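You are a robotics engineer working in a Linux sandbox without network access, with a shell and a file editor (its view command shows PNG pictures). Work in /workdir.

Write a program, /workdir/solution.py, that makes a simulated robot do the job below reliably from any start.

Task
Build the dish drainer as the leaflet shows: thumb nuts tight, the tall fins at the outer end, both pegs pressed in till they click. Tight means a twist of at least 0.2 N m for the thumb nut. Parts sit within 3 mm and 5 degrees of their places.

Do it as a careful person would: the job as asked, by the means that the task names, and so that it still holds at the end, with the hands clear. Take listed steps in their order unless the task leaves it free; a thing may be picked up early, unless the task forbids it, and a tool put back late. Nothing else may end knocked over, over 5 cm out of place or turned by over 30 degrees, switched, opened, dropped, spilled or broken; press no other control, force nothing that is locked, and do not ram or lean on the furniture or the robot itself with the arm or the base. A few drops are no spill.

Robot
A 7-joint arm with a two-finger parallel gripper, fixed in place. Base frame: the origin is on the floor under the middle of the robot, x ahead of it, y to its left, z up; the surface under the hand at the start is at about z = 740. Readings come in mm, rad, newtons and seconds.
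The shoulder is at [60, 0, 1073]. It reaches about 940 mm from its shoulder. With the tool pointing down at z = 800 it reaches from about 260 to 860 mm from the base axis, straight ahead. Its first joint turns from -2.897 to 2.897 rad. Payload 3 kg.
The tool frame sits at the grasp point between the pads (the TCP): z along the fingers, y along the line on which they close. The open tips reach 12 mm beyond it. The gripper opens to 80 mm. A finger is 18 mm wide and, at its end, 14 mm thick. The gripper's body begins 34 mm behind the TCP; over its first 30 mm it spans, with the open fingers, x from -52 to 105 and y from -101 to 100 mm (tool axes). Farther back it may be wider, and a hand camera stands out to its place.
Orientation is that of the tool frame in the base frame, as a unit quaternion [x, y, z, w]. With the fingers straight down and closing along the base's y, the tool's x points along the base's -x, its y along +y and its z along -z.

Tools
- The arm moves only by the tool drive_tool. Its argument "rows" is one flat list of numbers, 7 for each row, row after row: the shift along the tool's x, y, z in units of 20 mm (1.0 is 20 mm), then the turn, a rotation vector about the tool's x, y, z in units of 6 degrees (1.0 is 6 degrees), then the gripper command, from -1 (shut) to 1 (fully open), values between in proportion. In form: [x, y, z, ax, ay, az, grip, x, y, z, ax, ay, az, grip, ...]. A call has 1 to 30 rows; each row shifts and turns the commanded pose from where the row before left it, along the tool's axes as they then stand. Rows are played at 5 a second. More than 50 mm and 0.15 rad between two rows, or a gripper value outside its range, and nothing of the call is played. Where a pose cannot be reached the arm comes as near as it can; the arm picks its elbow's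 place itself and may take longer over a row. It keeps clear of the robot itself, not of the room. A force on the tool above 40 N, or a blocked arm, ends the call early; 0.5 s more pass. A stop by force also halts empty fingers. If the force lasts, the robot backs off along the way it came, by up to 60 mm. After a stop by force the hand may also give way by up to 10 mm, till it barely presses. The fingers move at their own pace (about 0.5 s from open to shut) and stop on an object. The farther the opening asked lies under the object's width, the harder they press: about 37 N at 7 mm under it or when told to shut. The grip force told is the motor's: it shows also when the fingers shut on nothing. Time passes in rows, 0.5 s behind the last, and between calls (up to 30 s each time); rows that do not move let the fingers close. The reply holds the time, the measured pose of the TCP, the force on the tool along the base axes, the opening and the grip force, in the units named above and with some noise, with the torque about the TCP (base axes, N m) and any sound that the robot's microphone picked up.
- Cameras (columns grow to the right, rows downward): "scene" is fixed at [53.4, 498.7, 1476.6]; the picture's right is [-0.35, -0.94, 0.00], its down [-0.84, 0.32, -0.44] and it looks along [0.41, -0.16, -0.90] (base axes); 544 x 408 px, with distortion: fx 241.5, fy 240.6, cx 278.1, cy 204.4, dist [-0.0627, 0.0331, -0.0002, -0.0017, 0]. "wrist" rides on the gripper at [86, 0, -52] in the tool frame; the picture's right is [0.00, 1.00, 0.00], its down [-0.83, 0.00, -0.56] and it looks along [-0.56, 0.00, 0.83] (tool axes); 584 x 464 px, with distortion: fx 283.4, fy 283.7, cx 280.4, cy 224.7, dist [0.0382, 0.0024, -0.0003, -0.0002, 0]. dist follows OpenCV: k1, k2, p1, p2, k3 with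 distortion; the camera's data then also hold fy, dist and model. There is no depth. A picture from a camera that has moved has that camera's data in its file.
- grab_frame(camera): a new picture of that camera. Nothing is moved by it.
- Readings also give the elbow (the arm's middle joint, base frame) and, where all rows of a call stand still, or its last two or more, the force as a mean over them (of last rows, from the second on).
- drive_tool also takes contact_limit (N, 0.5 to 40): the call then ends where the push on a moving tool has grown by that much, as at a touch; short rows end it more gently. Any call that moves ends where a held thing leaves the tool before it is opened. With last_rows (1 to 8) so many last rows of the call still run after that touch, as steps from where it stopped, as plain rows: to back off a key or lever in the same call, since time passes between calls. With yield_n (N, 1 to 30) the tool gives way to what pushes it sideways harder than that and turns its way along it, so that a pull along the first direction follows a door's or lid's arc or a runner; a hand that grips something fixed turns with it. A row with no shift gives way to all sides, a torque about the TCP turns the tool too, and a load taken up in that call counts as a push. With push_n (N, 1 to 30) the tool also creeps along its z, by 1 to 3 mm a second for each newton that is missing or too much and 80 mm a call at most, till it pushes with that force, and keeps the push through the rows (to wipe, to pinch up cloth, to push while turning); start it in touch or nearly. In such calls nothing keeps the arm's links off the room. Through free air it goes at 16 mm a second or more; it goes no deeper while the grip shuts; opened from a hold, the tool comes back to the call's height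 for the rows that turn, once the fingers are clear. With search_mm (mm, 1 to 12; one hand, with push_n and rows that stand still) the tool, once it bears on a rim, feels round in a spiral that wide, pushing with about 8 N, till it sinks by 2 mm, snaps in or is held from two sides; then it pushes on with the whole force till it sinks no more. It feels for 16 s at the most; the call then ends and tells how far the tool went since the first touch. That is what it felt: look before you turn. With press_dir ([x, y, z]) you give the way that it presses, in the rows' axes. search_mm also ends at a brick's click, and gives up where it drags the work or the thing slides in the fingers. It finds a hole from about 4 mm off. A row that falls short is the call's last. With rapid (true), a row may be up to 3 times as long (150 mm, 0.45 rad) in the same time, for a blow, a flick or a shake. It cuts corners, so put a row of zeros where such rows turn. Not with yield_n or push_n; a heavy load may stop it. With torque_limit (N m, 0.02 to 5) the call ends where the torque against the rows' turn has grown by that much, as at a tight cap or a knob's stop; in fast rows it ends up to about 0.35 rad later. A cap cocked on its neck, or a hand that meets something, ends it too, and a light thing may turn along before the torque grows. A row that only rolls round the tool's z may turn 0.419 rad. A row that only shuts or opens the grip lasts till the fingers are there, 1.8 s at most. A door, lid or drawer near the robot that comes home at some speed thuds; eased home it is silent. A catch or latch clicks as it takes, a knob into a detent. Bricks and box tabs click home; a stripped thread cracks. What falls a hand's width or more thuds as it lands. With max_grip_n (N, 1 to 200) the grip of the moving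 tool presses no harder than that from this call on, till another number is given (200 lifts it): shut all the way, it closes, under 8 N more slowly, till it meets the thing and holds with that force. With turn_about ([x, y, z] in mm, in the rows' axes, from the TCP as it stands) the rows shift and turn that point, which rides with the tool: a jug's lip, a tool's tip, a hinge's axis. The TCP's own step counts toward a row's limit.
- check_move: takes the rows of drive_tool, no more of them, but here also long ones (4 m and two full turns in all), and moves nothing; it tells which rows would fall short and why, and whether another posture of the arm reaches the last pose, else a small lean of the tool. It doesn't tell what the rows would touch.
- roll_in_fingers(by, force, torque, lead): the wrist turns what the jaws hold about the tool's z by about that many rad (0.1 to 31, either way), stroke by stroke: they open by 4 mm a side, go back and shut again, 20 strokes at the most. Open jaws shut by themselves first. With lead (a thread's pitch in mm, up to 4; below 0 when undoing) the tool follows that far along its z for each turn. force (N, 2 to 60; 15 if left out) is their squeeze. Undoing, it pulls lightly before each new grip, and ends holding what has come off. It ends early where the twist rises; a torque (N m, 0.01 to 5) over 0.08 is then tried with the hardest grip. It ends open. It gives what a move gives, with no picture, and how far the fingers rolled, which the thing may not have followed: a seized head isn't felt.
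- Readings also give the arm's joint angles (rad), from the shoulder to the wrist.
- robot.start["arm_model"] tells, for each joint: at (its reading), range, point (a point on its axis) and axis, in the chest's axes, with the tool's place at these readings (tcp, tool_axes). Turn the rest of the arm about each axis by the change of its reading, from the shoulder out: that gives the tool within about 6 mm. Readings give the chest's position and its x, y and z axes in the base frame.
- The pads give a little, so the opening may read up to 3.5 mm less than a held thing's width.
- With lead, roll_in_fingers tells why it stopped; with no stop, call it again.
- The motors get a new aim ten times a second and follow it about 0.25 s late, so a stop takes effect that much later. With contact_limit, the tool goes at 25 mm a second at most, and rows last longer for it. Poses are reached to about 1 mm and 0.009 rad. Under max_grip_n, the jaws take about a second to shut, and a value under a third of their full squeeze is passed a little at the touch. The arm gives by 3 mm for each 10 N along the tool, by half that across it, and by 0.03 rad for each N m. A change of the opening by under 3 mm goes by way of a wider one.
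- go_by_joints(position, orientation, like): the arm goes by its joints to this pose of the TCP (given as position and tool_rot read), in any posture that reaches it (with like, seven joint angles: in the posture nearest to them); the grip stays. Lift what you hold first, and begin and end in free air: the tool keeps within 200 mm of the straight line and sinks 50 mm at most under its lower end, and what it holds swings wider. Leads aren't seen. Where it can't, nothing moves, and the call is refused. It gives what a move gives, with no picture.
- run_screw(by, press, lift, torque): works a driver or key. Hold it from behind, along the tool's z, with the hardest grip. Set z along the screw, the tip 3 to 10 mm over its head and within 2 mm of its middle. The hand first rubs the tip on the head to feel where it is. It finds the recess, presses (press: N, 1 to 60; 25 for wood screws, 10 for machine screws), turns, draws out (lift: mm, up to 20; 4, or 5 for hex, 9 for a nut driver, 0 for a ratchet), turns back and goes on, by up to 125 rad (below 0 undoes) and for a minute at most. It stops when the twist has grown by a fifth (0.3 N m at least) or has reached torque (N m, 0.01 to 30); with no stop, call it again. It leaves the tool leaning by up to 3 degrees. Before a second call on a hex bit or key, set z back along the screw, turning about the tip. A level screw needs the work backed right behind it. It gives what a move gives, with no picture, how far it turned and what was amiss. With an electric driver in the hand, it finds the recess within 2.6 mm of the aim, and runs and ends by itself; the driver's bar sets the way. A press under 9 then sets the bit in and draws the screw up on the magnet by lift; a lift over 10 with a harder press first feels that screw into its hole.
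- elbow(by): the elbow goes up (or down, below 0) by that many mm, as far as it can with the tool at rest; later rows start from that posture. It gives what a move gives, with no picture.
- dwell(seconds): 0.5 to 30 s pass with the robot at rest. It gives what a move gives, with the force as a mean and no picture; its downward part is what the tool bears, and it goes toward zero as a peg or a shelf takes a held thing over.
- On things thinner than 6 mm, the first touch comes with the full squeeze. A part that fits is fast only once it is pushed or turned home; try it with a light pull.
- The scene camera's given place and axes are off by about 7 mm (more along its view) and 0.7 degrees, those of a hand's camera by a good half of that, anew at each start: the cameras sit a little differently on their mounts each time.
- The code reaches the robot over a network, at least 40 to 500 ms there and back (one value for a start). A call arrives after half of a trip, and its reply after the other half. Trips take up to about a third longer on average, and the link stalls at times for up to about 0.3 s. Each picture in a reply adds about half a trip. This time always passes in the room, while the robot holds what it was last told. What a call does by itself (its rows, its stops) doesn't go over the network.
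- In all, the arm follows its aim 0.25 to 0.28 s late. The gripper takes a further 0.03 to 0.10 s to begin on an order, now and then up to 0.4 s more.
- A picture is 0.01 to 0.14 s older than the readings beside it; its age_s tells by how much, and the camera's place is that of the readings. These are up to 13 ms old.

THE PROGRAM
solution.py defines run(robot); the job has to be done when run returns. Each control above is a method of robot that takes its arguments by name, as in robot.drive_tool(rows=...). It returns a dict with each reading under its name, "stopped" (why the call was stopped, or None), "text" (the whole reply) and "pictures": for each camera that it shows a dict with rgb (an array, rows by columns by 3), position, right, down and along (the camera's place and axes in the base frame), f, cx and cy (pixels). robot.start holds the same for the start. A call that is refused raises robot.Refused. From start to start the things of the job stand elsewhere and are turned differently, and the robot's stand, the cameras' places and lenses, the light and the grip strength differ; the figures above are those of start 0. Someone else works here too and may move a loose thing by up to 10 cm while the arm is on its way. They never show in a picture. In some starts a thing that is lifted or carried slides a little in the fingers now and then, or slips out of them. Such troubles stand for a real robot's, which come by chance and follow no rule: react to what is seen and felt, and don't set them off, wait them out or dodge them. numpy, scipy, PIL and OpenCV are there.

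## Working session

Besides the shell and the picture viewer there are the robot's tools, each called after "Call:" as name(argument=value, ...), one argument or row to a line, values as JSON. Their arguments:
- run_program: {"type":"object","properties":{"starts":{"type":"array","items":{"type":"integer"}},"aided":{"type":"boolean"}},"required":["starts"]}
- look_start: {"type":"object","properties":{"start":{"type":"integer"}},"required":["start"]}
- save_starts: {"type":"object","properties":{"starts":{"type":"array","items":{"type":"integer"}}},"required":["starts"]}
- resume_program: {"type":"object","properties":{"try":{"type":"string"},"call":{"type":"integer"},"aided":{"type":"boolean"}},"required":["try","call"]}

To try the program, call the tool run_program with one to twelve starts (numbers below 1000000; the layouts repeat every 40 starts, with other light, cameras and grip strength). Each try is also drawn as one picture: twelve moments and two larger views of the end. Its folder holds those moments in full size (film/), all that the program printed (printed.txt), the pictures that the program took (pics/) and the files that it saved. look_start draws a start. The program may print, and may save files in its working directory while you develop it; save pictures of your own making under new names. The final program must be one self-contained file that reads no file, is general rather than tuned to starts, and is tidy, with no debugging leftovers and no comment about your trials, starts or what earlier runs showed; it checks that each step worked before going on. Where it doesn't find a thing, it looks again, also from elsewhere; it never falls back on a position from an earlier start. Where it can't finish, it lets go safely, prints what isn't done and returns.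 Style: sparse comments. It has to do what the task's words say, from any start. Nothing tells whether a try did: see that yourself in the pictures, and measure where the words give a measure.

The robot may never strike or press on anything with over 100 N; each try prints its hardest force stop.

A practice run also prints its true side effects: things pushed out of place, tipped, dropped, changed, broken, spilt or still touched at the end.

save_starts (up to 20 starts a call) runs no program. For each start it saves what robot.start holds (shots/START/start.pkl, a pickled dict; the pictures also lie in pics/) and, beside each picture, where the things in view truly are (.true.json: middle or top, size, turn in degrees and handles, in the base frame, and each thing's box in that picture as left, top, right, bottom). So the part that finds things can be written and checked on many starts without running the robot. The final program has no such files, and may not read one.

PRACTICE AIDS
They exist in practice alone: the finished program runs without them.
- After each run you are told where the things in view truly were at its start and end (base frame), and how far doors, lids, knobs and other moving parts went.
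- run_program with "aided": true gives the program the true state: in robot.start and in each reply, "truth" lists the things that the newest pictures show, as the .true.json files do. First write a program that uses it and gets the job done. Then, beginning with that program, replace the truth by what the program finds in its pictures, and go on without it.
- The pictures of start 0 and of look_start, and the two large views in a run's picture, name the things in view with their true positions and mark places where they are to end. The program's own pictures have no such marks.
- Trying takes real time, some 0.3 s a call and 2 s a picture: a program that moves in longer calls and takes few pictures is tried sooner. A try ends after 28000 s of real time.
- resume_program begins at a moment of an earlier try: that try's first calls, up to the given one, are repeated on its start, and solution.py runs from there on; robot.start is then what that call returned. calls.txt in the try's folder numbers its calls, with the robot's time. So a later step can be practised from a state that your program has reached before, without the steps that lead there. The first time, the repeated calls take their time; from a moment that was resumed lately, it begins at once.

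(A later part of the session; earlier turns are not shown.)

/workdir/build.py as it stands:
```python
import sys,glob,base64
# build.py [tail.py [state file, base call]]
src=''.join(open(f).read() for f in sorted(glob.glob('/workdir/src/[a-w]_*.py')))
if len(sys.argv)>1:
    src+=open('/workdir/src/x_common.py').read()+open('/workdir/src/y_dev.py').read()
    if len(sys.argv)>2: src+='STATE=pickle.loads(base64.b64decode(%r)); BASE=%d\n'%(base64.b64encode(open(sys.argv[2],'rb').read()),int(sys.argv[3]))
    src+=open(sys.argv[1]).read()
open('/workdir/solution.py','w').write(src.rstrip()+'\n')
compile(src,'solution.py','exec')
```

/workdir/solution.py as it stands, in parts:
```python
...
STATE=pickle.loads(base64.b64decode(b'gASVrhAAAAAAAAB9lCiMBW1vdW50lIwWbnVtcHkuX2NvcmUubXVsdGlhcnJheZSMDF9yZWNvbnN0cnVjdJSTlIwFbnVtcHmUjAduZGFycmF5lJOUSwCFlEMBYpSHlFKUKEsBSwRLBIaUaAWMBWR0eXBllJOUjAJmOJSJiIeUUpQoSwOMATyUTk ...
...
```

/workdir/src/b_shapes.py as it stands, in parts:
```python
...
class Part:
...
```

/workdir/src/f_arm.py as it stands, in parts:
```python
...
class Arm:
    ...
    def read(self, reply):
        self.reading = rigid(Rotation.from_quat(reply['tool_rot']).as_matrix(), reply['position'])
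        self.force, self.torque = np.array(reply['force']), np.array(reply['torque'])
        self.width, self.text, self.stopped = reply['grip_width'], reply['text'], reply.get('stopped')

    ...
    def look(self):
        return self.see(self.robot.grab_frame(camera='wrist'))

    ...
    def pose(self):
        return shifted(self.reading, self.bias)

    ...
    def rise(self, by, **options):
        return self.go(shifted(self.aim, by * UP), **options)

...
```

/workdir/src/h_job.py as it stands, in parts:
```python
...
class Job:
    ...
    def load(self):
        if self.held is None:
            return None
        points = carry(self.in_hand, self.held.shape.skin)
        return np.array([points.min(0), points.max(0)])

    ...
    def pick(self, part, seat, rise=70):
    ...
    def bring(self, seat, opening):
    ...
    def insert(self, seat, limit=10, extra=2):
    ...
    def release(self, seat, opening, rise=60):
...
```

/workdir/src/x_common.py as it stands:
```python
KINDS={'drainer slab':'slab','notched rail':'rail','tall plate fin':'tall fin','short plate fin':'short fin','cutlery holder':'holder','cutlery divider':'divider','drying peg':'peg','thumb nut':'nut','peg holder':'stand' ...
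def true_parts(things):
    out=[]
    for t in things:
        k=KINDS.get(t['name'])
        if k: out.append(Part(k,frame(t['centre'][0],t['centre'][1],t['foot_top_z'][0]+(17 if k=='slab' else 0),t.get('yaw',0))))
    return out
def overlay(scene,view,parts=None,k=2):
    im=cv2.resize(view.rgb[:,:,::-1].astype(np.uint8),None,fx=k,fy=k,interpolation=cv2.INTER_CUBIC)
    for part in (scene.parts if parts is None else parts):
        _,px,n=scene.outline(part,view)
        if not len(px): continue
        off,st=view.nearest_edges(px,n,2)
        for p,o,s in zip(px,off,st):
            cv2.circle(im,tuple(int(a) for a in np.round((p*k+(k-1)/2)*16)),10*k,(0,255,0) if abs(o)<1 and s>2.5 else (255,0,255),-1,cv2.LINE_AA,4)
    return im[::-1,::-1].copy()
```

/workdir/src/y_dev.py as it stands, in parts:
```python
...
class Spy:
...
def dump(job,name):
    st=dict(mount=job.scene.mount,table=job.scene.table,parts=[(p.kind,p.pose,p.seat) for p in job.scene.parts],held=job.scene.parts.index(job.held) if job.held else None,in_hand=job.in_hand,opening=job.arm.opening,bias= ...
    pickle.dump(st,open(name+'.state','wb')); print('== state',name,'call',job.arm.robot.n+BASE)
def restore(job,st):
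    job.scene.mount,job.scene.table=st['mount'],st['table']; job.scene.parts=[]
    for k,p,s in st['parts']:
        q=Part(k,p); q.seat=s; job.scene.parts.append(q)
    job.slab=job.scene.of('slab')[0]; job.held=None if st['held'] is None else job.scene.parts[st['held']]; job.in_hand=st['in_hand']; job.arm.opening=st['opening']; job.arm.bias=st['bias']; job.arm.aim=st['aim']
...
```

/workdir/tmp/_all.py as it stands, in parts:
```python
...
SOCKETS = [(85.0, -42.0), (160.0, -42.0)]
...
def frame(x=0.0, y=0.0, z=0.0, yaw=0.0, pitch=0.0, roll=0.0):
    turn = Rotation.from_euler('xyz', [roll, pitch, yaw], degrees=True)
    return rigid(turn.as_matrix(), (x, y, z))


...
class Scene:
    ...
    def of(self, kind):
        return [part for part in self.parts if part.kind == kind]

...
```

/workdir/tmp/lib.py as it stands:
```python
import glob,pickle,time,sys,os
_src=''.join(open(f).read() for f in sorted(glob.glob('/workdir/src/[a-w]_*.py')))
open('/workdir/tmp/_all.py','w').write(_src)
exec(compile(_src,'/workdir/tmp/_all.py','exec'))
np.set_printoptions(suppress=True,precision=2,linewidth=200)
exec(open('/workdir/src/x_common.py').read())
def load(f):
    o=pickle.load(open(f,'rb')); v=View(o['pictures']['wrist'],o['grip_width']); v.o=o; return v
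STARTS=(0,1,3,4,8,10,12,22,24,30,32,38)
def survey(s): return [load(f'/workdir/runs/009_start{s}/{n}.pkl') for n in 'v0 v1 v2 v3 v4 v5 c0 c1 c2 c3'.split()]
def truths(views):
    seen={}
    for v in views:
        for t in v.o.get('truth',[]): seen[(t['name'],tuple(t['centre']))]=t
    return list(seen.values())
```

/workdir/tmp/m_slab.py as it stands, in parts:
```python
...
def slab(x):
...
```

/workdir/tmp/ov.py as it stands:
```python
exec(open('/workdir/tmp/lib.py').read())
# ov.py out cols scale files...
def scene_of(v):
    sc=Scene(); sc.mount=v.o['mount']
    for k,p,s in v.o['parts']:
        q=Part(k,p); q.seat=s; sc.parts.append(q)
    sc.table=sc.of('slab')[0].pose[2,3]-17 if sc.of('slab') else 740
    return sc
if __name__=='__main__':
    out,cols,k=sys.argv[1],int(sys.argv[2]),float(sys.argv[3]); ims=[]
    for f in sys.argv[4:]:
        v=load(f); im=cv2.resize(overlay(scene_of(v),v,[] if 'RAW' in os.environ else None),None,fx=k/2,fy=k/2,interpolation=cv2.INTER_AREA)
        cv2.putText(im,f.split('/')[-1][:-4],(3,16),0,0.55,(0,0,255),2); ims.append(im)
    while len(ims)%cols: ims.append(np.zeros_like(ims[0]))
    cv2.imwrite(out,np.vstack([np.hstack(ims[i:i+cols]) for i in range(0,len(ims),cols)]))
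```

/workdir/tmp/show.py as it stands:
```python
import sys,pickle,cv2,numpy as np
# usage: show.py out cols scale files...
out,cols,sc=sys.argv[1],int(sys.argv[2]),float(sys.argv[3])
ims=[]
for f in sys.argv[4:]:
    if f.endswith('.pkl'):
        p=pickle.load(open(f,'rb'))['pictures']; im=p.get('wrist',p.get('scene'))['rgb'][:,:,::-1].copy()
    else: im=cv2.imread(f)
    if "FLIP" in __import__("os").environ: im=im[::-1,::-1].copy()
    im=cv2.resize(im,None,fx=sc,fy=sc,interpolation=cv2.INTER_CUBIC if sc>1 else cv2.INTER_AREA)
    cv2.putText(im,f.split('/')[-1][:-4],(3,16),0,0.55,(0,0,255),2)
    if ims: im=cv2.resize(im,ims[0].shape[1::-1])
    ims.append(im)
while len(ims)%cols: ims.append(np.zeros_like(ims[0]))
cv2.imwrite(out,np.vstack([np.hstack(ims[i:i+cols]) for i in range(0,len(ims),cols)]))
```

```bash
cd /workdir; sed -e 's/np.float64//g; s/stopped in row/row/; s/: the force on.*//; s/\(\.[0-9][0-9]\)[0-9]*/\1/g' runs/016_start0/printed.txt
```

```text
grip tall fin [ 0.  0. 92.  0. -0. 90.] 18
 seen ((1.0), 79) [ 0.7  0.6  0.  -0.  -0.  -0.2]
 width 9.5 [-0.3 -0.7 -0.1] [-1.4 -0.9  0.2  0.  -0.1  0.1]
 lifted 9.5 [ 0.   0.4 -0.7]
 ending [-139.5    0.     0.9    0.     0.   180. ] ((30.0), (30.0))
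 in hand [-0.63 -0.64  0.05 -0.3   0.75  0.03] ((0.86), 109)
 slab [-0.08  0.23  0.   -0.    0.   -0.1 ] ((0.95), 155)
 above [ -0.19  -0.29 -24.52  -0.02  -0.27   0.13] [-0.5  0.4 -0.8]
 down [-0.85 -0.16 -1.91 -0.07 -0.16  0.13] [0.7 0.3 0.8] row 14
 placed [ 0.63  0.4   0.17 -0.01 -0.42 -0.22] ((0.95), 121)
== state fin-67 call 65
grip tall fin [ 0.  0. 92.  0. -0. 90.] 18
 seen ((1.0), 110) [ 1.3  0.6  0.   0.   0.  -0.3]
 width 9.4 [-0.2  1.   0.4] [-1.1  1.1 -0.7  0.1 -0.1  0.1]
 lifted 9.4 [-0.1  0.2 -1.3]
 ending [-112.5    0.     0.9    0.     0.   180. ] ((2.27), (30.0))
 in hand [ 0.28  0.52 -4.29  0.04  0.88  0.16] ((0.77), 117)
 slab [ 0.09  0.28  0.   -0.    0.    0.01] ((0.94), 176)
 above [ -0.63   0.41 -25.    -0.26  -0.01   0.08] [ 0.6  0.1 -0.9]
 down [-2.14 -0.17 -5.07 -0.21  0.14  0.08] [0.2 1.1 0.6] row 14
 again [-1.18  0.11 -5.19 -0.21  0.14  0.08]
 search [-2.58  2.05 -4.17  0.61 -0.22 -0.34] [-0.9 -5.6  9.4] None [-0.7, 2.3, -0.9]
 placed [-1.04  1.87  0.11 -0.04  0.24  0.38] ((0.98), 75)
== state fin-40 call 85
grip tall fin [ 0.  0. 92.  9. -9. 90.] 18
 seen ((1.0), 87) [ 0.9 -0.3 -0.  -0.   0.  -0.2]
 width 9.7 [0.1 0.  0.5] [0.8 0.3 0.3 0.1 0.2 0.1]
 lifted 9.7 [ 0.5 -0.6 -0.5]
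 ending [-85.5   0.    0.9   0.    0.  180. ] ((1.48), (28.18))
 in hand [0.   0.42 3.86 0.21 1.38 0.08] ((0.87), 131)
 slab [-0.03 -0.25 -0.   -0.   -0.    0.03] ((0.96), 105)
 above [ -6.     0.94 -24.17  -0.28   0.08   0.15] [ 0.4 -0.5 -0.2]
 down [-0.95  0.58 -1.01 -0.33  0.18  0.16] [ 0.4  2.1 -0.3] row 14
 placed [-1.16  0.6   0.08 -0.45 -0.03 -0.1 ] ((1.0), 154)
== state fin-13 call 103
grip short fin [ 0.  0. 62.  0. -0. 90.] 18
 seen ((1.0), 102) [ 0.9  1.1  0.   0.   0.  -0.3]
 width 9.4 [ 0.7 -1.2  0.9] [-1.  -0.6  0.3 -0.1  0.1 -0.2]
 lifted 9.4 [-0.5  0.3  0.1]
 ending [-61.6   0.    5.2  17.3   0.  179.2] ((5.89), (10.16))
 in hand [ 0.52 -0.35  0.32 -0.54  0.71 -0.39] ((0.97), 92)
 slab [ 0.08  0.15  0.   -0.   -0.   -0.01] ((0.97), 135)
 above [ -0.64  -4.42 -23.67  -0.26   0.2    0.17] [-0.3 -0.6 -0.2]
 down [-0.23  0.64  0.61  0.19  0.02 -0.07] [ 0.  -0.4  1. ] row 14
 placed [ 0.52  0.69  0.98  0.2  -0.51  0.05] ((0.88), 119)
== state fin13 call 121
grip short fin [ 0.  0. 62.  0. -0. 90.] 18
 seen ((1.0), 102) [ 1.   0.4  0.  -0.  -0.  -0.3]
 width 9.2 [-0.1 -0.3 -0.2] [ 0.3  0.8  1.3 -0.4  0.   0.2]
 lifted 9.2 [-0.5  0.  -1.1]
 ending [-34.    0.    5.1  14.1   0.  179.4] ((7.67), (11.90))
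 in hand [-2.06  0.51  2.75 -0.72  3.06  0.3 ] ((0.96), 96)
 slab [ 0.02  0.19  0.   -0.   -0.   -0.02] ((0.97), 184)
 above [ -0.56  -4.44 -25.03  -0.02   0.24  -0.29] [ 0.2 -0.1 -0.5]
 down [-0.62 -3.36 -8.86  0.29 -0.11 -0.27] [0.6 1.7 0. ] row 12
 again [-0.91 -2.44 -7.28  0.29 -0.11 -0.27]
 search [-1.17  1.45  0.22  0.39  0.74  0.07] [-0.6  0.6 -0.3] row 5: it sank and bears again, or is held from two sides; the commanded pose is now the measured one [-2.0, 1.7, -7.4]
 placed [ 0.26 -0.87  1.1   0.25 -0.43  0.12] ((0.90), 120)
== state fin40 call 141
grip short fin [ 0.  0. 62.  0. -0. 90.] 18
 seen ((1.0), 102) [ 0.5  0.4  0.  -0.   0.  -0.3]
 width 9.0 [ 0.3 -0.3  0. ] [-1.   0.3  0.7  0.  -0.1 -0.2]
 lifted 9.0 [-0.8 -1.1 -1. ]
 ending [ -7.    0.    5.1  14.1   0.  179.4] ((7.12), (17.17))
 in hand [-2.42 -0.1  -1.93 -0.01  4.25 -0.28] ((0.95), 95)
 slab [-0.12  0.09  0.   -0.   -0.   -0.02] ((0.98), 214)
 above [ -2.41  -3.39 -24.38   0.11  -0.04   0.21] [-0.8  0.5 -0.6]
 down [ -3.17  -2.73 -21.07   0.21   0.26   0.18] [ 0.9  0.  -0.2] row 5
 again [ -2.25  -2.8  -20.52   0.21   0.26   0.18]
 search [-3.3   1.    0.38  0.14  1.37 -0.11] [ 0.2 -1.9  0. ] row 5: it sank and bears again, or is held from two sides; the commanded pose is now the measured one [1.9, 2.3, -2.7]
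 placed [-0.29  0.52  0.92  0.23 -0.31  0.21] ((0.93), 111)
== state fin67 call 161
grip holder [ 0.  0. 70.  0. -0.  0.] 76
 seen ((0.67), 143) [ 1.1 -0.2 -0.  -0.  -0.  -0. ]
 width 57.6 [ 0.8 -0.3 -0.3] [-0.4 -1.1  0.7  0.   0.1  0. ]
 lifted 57.6 [ 0.5 -0.1 -1. ]
 ending [124.8  38.2   0.    0.    0.    0. ] ((30.0), (30.0))
 in hand [-0.58 -0.71  0.04  0.16 -0.73  0.06] ((0.58), 121)
 slab [-0.06  0.3   0.    0.   -0.    0.09] ((0.88), 131)
 above [ -0.35   0.85 -12.32   0.21  -0.15   0.06] [-0.7  0.6 -0.7]
 down [-1.22  0.23 -0.73 -0.22 -0.    0.09] [0.1 1.1 0.1] row 8
 placed [ 0.32  0.58 -0.49  0.08  0.    0.45] ((0.72), 132)
== state holder call 180
grip divider [ 0.  0. 94.  0. -0. 90.] 19
 seen ((0.96), 106) [ 1.3 -0.6 -0.   0.   0.   0.5]
 width 4.5 [ 0.3  0.6 -0.2] [ 0.6  0.5 -0.6 -0.   0.1  0. ]
 lifted 4.5 [ 0.  -0.2 -0.2]
 ending [124.8  38.2   3.    0.    0.  180. ] ((16.75), (30.0))
 in hand [-0.07  0.7   0.32 -0.09 -0.69 -0.32] ((0.86), 92)
 slab [ 0.11 -0.37 -0.    0.    0.   -0.08] ((0.64), 188)
 above [  0.65  -0.44 -84.3    0.27  -0.13   0.06] [ 1.  -0.1 -0.8]
 down [  0.42  -1.6  -76.81   0.27  -0.13   0.06] [-0.7  0.3  0.4] row 7
 again [ 1.23 -1.07 -0.79 -0.14 -0.08  0.06]
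 placed [-0.65  0.37 -1.25 -0.31  0.46 -0.21] ((0.93), 63)
== state divider call 200
```

```bash
cd /workdir; ls runs/016_start0/*.pkl | sed 's/.*\///' | tr '\n' ' '; cat > tmp/zoom.py <<'E'
exec(open('/workdir/tmp/ov.py').read().split("if __name__")[0])
# zoom.py out k u0 u1 v0 v1 files (flipped coordinates)
out,k=sys.argv[1],int(sys.argv[2]);u0,u1,v0,v1=map(int,sys.argv[3:7]);ims=[]
for f in sys.argv[7:]:
    V=load(f); sc=scene_of(V); im=overlay(sc,V,[] if 'RAW' in os.environ else [sc.parts[V.o['held']]] if V.o['held'] is not None else None,k=k)[k*v0:k*v1,k*u0:k*u1].copy()
    cv2.putText(im,f.split('/')[-1][:-4],(3,16),0,0.55,(0,0,255),2); ims.append(im)
cv2.imwrite(out,np.hstack(ims))
E
python3 - <<'E'
import pickle,glob
print([(f[-8:-4],pickle.load(open(f,'rb'))['held']) for f in sorted(glob.glob('/workdir/runs/016_start0/*.pkl'))])
E
```

```text
p049.pkl p056.pkl p061.pkl p065.pkl p067.pkl p074.pkl p081.pkl p085.pkl p087.pkl p094.pkl p099.pkl p103.pkl p105.pkl p112.pkl p117.pkl p121.pkl p123.pkl p130.pkl p137.pkl p141.pkl p143.pkl p150.pkl p157.pkl p161.pkl p163.pkl p171.pkl p176.pkl p180.pkl p182.pkl p189.pkl p196.pkl p200.pkl [('p049', None), ('p056', 5), ('p061', 5), ('p065', None), ('p067', None), ('p074', 4), ('p081', 4), ('p085', None), ('p087', None), ('p094', 3), ('p099', 3), ('p103', None), ('p105', None), ('p112', 8), ('p117', 8), ('p121', None), ('p123', None), ('p130', 7), ('p137', 7), ('p141', None), ('p143', None), ('p150', 6), ('p157', 6), ('p161', None), ('p163', None), ('p171', 9), ('p176', 9), ('p180', None), ('p182', None), ('p189', 10), ('p196', 10), ('p200', None)]
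```

```bash
cd /workdir; python3 tmp/zoom.py tmp/v.png 3 245 325 30 464 runs/016_start0/p{056,074,094,112,130,150,189}.pkl; python3 tmp/ov.py tmp/v2.png 3 1.1 runs/016_start0/p{163,171,176,117,189,200}.pkl
```

```text
(no output)
```

View /workdir/tmp/v.png

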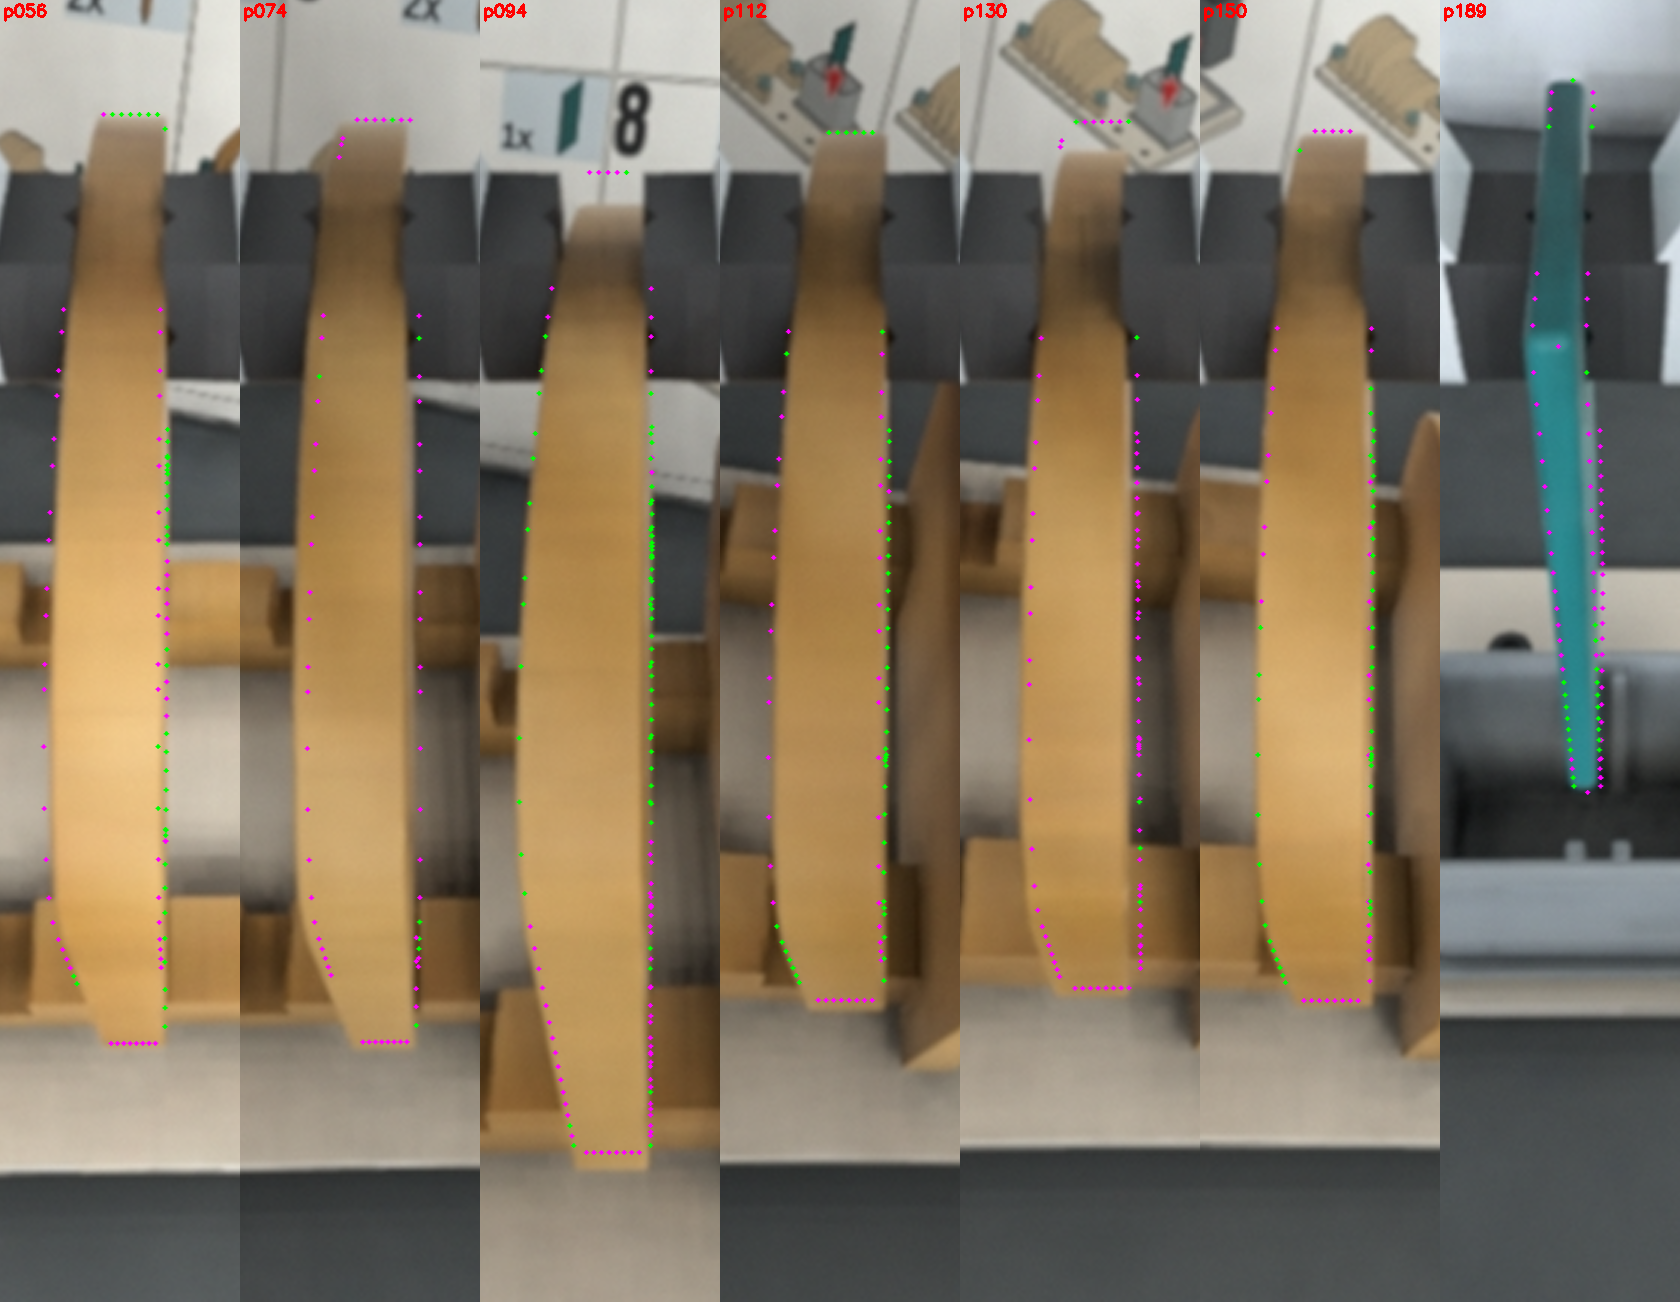

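View /workdir/tmp/v2.png

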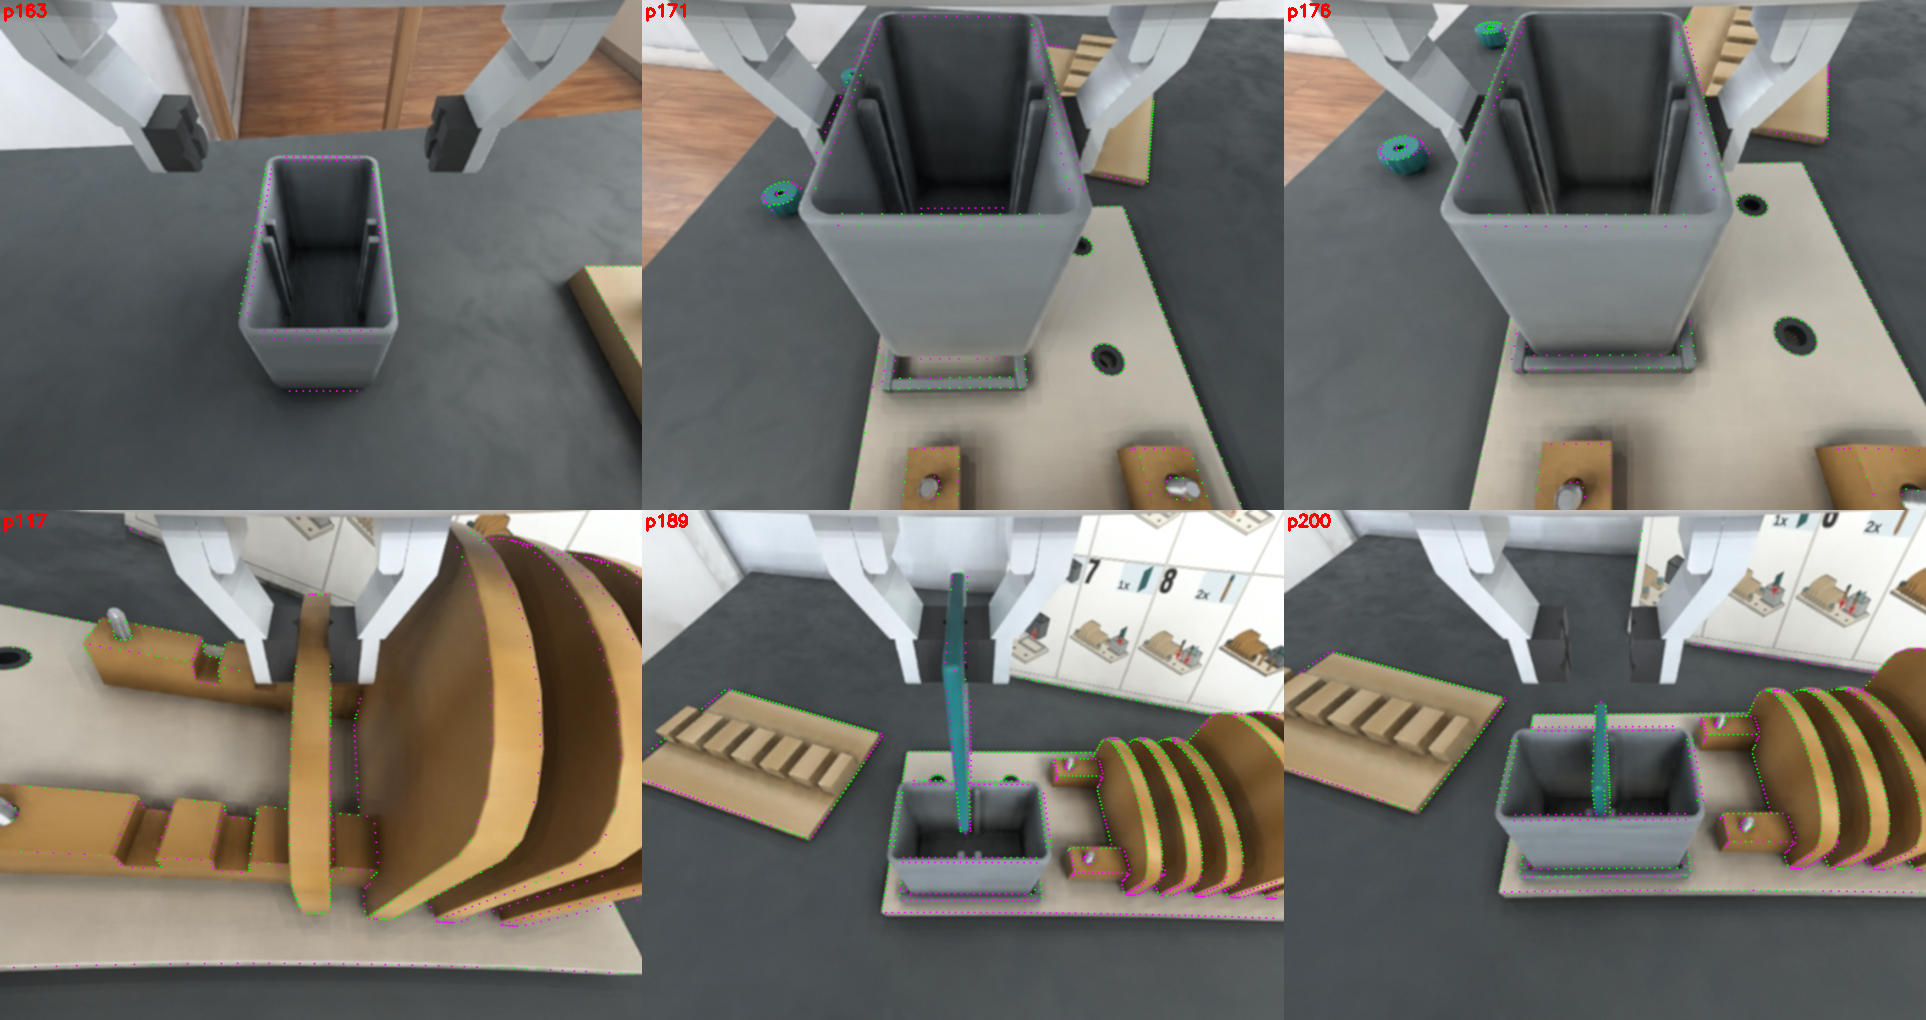

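```bash
cd /workdir; cat > tmp/e7.py <<'E'
def run(robot):
    job=Job(Spy(robot)); restore(job,STATE); sc=job.scene; arm=job.arm; arm.aim=arm.pose
    sc.parts.append(Part('peg',frame(618,124,746)))
    for peg,xy in zip(sc.of('peg'),SOCKETS):
        seat=frame(*xy,-12)
        job.pick(peg,seat,rise=60)
        end=job.bring(seat,26); job.insert(end,limit=5); job.look()
        tool=job.slab.pose@end@inv(job.in_hand)
        for i in range(12):
            arm.rise(-1.3,step=0.7); print('  press',(arm.pose[:3,3]-tool[:3,3]),arm.force,arm.stopped,{k:v for k,v in arm.robot.last.items() if k not in robot.start and k not in('truth','stopped') and 'joints' not in k})
            if arm.force[2]>28: break
        dump(job,'pressed'); job.look()
        job.release(end,26)
        print([(t['centre'],t['foot_top_z']) for t in arm.robot.truth if 'drying' in t['name']])
E
python3 build.py tmp/e7.py runs/016_start0/divider.state 200
```

```text
(no output)
```

Call:
resume_program(
  try="016_start0",
  call=200,
  aided=true,
)

```text
start 0: the program ran to its end; ended at 431 s after 62 calls; force stops 0; side effects: none; picture: runs/017_start0/film.png
truly, at the start (base frame, mm): drainer slab middle [415.0, 458.0, 765.0], turned 143.0 degrees; notched rail middle [291.0, 363.0, 751.0], turned 136.0 degrees; notched rail middle [400.0, 175.0, 751.0], turned 127.0 degrees; tall plate fin middle [135.0, 809.0, 795.0], turned -56.0 degrees; tall plate fin middle [191.0, 724.0, 795.0], turned -56.0 degrees; tall plate fin middle [210.0, 695.0, 795.0], turned -56.0 degrees; short plate fin middle [154.0, 780.0, 779.0], turned -56.0 degrees; short plate fin middle [172.0, 752.0, 779.0], turned -56.0 degrees; short plate fin middle [229.0, 667.0, 779.0],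 turned -56.0 degrees; cutlery holder middle [776.0, 243.0, 781.0], turned -51.0 degrees; cutlery divider middle [547.0, 211.0, 809.0], turned -51.0 degrees; thumb nut middle [141.0, 447.0, 748.0], turned -35.0 degrees; thumb nut middle [10.0, 569.0, 748.0], turned 104.0 degrees; thumb nut middle [577.0, 67.0, 748.0], turned 40.0 degrees; thumb nut middle [532.0, 26.0, 748.0], turned 5.0 degrees; drying peg middle [583.0, 167.0, 808.0], turned 129.0 degrees
truly, at the end (base frame, mm): drainer slab middle [415.0, 458.0, 765.0], turned 143.0 degrees; notched rail middle [499.0, 451.0, 768.0], turned -37.0 degrees; notched rail middle [445.0, 379.0, 768.0], turned 143.0 degrees; tall plate fin middle [483.0, 406.0, 806.0], turned -37.0 degrees; tall plate fin middle [504.0, 391.0, 806.0], turned -37.0 degrees; tall plate fin middle [212.0, 692.0, 795.0], turned -56.0 degrees; short plate fin middle [155.0, 778.0, 779.0], turned -56.0 degrees; short plate fin middle [174.0, 749.0, 779.0], turned -56.0 degrees; short plate fin middle [438.0, 436.0, 784.0], turned -49.0 degrees; cutlery holder middle [224.0, 415.0, 769.0], turned 146.0 degrees; thumb nut middle [141.0, 447.0, 748.0], turned -35.0 degrees; thumb nut middle [10.0, 569.0, 748.0], turned 104.0 degrees; drying peg middle [374.0, 545.0, 811.0], turned 157.0 degrees; drying peg middle [313.0, 590.0, 807.0], turned -178.0 degrees; fin holder middle [184.0, 735.0, 752.0], turned -56.0 degrees; dish drainer leaflet middle [673.0, 590.0, 873.0], turned -54.0 degrees
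0.34 -14.51  -0.09  -0.18  -0.03] [0.6 0.9 0.5] stopped in row 3: the force on the tool changed by as much as was asked; the commanded pose now lies on the row's line, as far along as the tool got
  press [ 0.44  0.1  12.9 ] [-0.7 -0.4 -0.5] None {}
  press [ 0.84  0.8  11.8 ] [0.5 0.  0.4] None {}
  press [ 0.74  0.8  11.7 ] [ 0.  -0.1  1.9] None {}
  press [ 1.14  1.   11.  ] [0.8 0.4 3.4] None {}
  press [0.94 1.   9.2 ] [-0.5 -0.1  4.3] None {}
  press [0.74 0.3  8.6 ] [0.4 0.9 4.5] None {}
  press [1.04 1.1  8.3 ] [-0.1 -0.6  5.8] None {}
  press [0.94 0.8  8.2 ] [0.9 0.6 5.2] None {}
  press [0.84 0.7  7.5 ] [0.5 0.5 8. ] None {}
  press [0.94 0.8  7.4 ] [0.  0.2 9. ] None {}
  press [1.04 1.1  6.7 ] [-0.7  0.1 10.4] None {}
  press [0.64 0.9  6.3 ] [ 1.2 -0.9 12.1] None {}
== state pressed call 226
 placed [-0.59 -2.42  1.1   0.51 -0.   -0.  ] (np.float64(0.8688524590163934), 61)
[([374.0, 545.0, 811.0], [748.0, 873.0])]
grip peg [  0.   0. 112.   0.  -0.  15.] 30.8
 seen (np.float64(0.9016393442622951), 61) [-0.3 -0.8  0.   0.   0.  -0. ]
 width 16.3 [ 0.3 -0.2  0.2] [ 0.8  0.9 -0.9  0.1 -0.2 -0.1]
 lifted 16.3 [-0.5  0.3 -0.5]
 ending [160. -42. -12.  -0.  -0. -90.] (np.float64(30.0), np.float64(22.971718623892343))
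 in hand [ 3.81  0.89 -2.69  0.43 -2.13  0.23] (np.float64(0.9777777777777777), 45)
 slab [-0.39 -0.02 -0.    0.    0.   -0.04] (np.float64(0.9736842105263158), 76)
 above [  0.07  -0.56 -15.26  -0.07   0.06   0.04] [ 0.   0.9 -0.2]
 down [-0.19 -0.69 -8.46  0.02  0.12  0.04] [ 0.5  0.5 -4.1] stopped in row 5: the force on the tool changed by as much as was asked; the commanded pose now lies on the row's line, as far along as the tool got
  press [ 0.61 -0.04  9.42] [-0.6  0.1 -0.2] None {}
  press [ 0.11 -0.14  9.42] [0.7 0.5 2.2] None {}
  press [ 0.31 -0.04  8.82] [ 0.8 -0.3  3.3] None {}
  press [ 0.31 -0.04  7.92] [ 0.4 -0.9  5.9] None {}
  press [0.41 0.16 7.72] [ 0.  -0.7  6.5] None {}
  press [0.31 0.96 7.22] [ 0.8 -0.7  7.6] None {}
  press [0.41 0.76 6.82] [ 0.5 -0.4 10.4] None {}
  press [0.91 1.46 6.32] [-1.5  0.3 11.2] None {}
  press [1.01 1.66 5.82] [ 0.6  0.3 13.2] None {}
  press [0.51 1.06 3.72] [2.1 0.7 9.8] None {}
  press [0.51 1.06 3.72] [ 0.8  1.1 10.8] None {}
  press [0.01 1.26 2.42] [ 0.6 -0.3 11.4] None {'heard': 'snap'}
== state pressed call 257
 placed [ 0.53  0.65 -0.21  0.03  0.25  0.  ] (np.float64(0.819672131147541), 61)
[([374.0, 545.0, 811.0], [748.0, 873.0]), ([313.0, 590.0, 807.0], [745.0, 870.0])]
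```

```bash
cd /workdir; cat > tmp/pr.sh <<'E'
sed -e 's/np.float64//g; s/stopped in row/row/; s/: the force on the tool changed.*//; s/\(\.[0-9][0-9]\)[0-9]*/\1/g' runs/$1/printed.txt
E
sh tmp/pr.sh 017_start0 | head -24; python3 tmp/ov.py tmp/v.png 3 1.1 $(ls runs/017_start0/*.pkl | head -6)
```

```text
grip peg [   0.    0.  112.   -0.   -0. -105.] 30.8
 seen ((0.85), 61) [ 0.3  0.7 -0.  -0.  -0.   0. ]
 width 15.8 [0.9 0.  0.5] [-0.2  0.8 -0.3  0.  -0.1  0.3]
 lifted 15.7 [-0.3  0.7  0.6]
 ending [ 85. -42. -12.   0.   0.  15.] ((30.0), (30.0))
 in hand [ 3.87  0.65 -2.67 -0.24 -2.3   0.21] ((0.97), 43)
 slab [-0.52  0.   -0.    0.    0.   -0.07] ((0.99), 100)
 above [  0.22   0.63 -14.87  -0.09  -0.18  -0.03] [-0.5  0.1 -0.1]
 down [ -1.16  -0.34 -14.51  -0.09  -0.18  -0.03] [0.6 0.9 0.5] row 3
  press [ 0.44  0.1  12.9 ] [-0.7 -0.4 -0.5] None {}
  press [ 0.84  0.8  11.8 ] [0.5 0.  0.4] None {}
  press [ 0.74  0.8  11.7 ] [ 0.  -0.1  1.9] None {}
  press [ 1.14  1.   11.  ] [0.8 0.4 3.4] None {}
  press [0.94 1.   9.2 ] [-0.5 -0.1  4.3] None {}
  press [0.74 0.3  8.6 ] [0.4 0.9 4.5] None {}
  press [1.04 1.1  8.3 ] [-0.1 -0.6  5.8] None {}
  press [0.94 0.8  8.2 ] [0.9 0.6 5.2] None {}
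  press [0.84 0.7  7.5 ] [0.5 0.5 8. ] None {}
  press [0.94 0.8  7.4 ] [0.  0.2 9. ] None {}
  press [1.04 1.1  6.7 ] [-0.7  0.1 10.4] None {}
  press [0.64 0.9  6.3 ] [ 1.2 -0.9 12.1] None {}
== state pressed call 226
 placed [-0.59 -2.42  1.1   0.51 -0.   -0.  ] ((0.86), 61)
[([374.0, 545.0, 811.0], [748.0, 873.0])]
```

View /workdir/tmp/v.png

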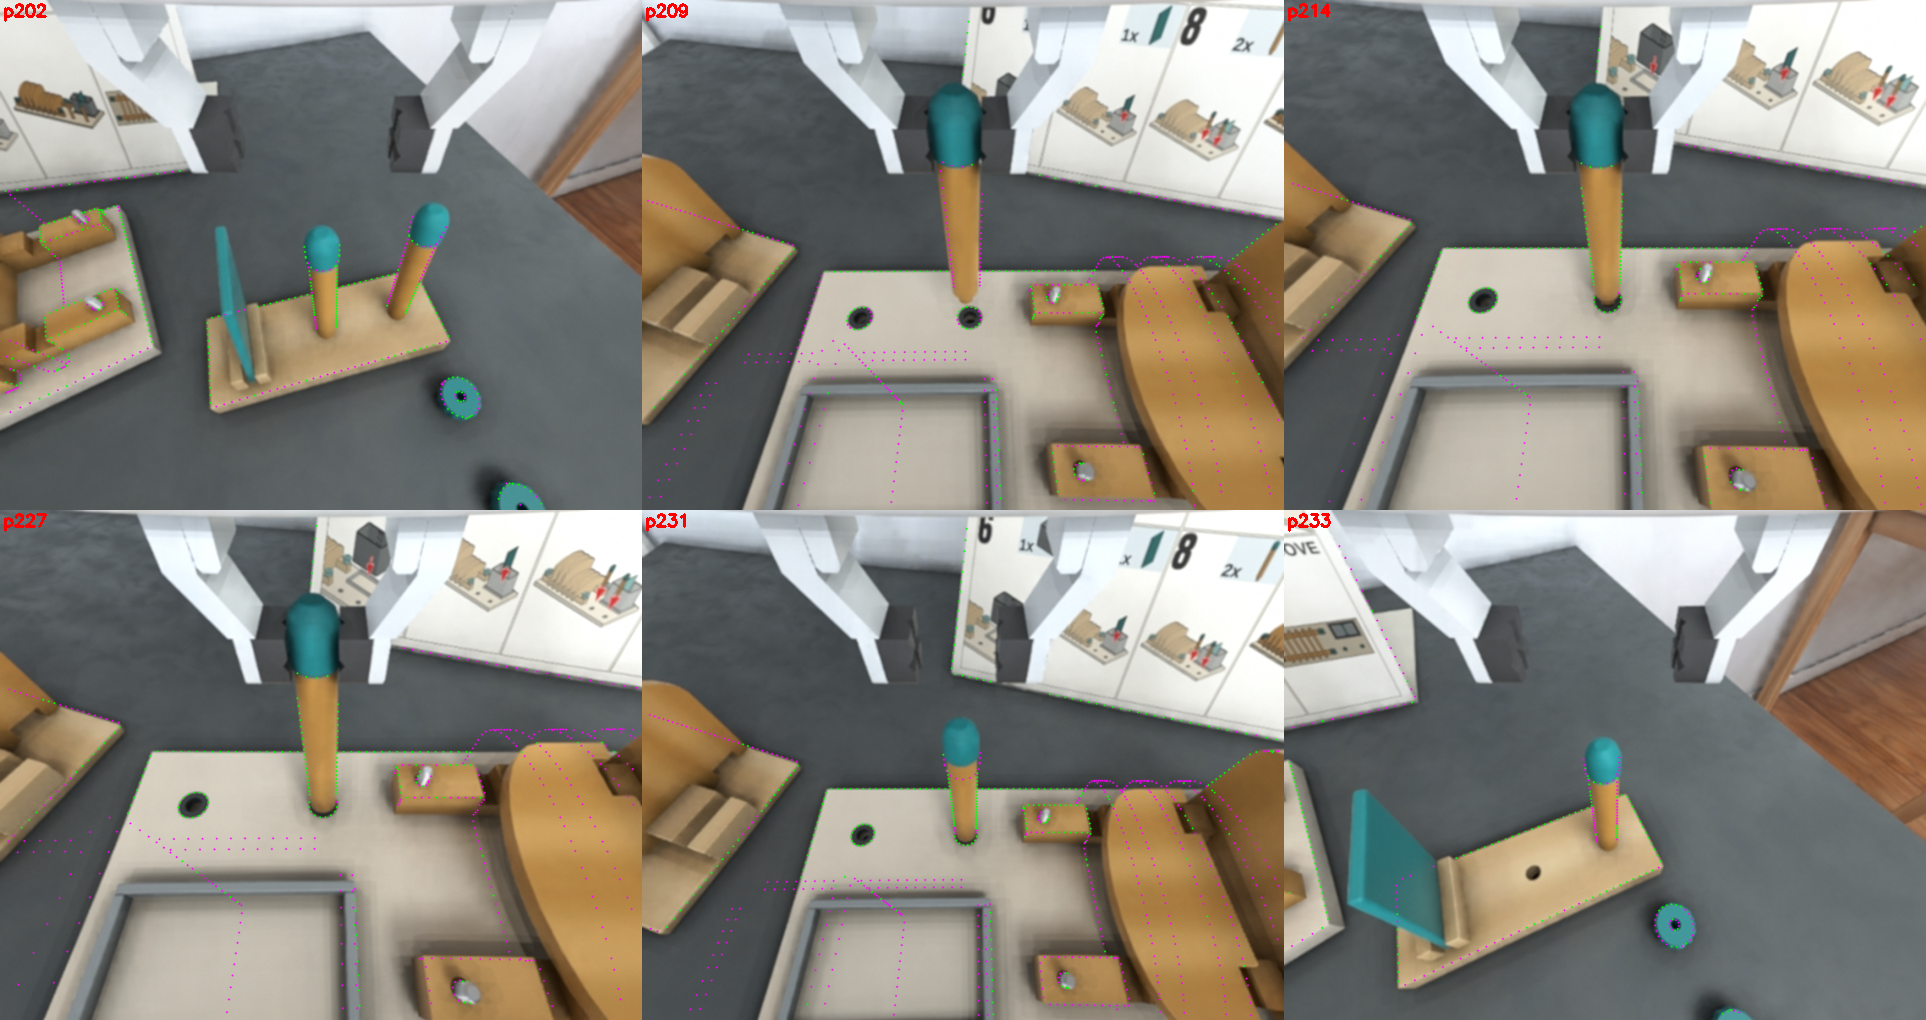

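```bash
cd /workdir; RAW=1 python3 tmp/zoom.py tmp/v.png 4 245 335 60 320 runs/017_start0/p{209,240}.pkl runs/017_start0/p202.pkl runs/012_start0/p056.pkl; ls runs/017_start0/*.pkl | tr '\n' ' '; FLIP=1 python3 tmp/show.py tmp/v2.png 3 1.1 runs/006_start0/{peg0,peg2,peg4,nut0,nut1,nut2}.pkl
```

```text
runs/017_start0/p202.pkl runs/017_start0/p209.pkl runs/017_start0/p214.pkl runs/017_start0/p227.pkl runs/017_start0/p231.pkl runs/017_start0/p233.pkl runs/017_start0/p240.pkl runs/017_start0/p245.pkl runs/017_start0/p258.pkl runs/017_start0/p262.pkl 
```

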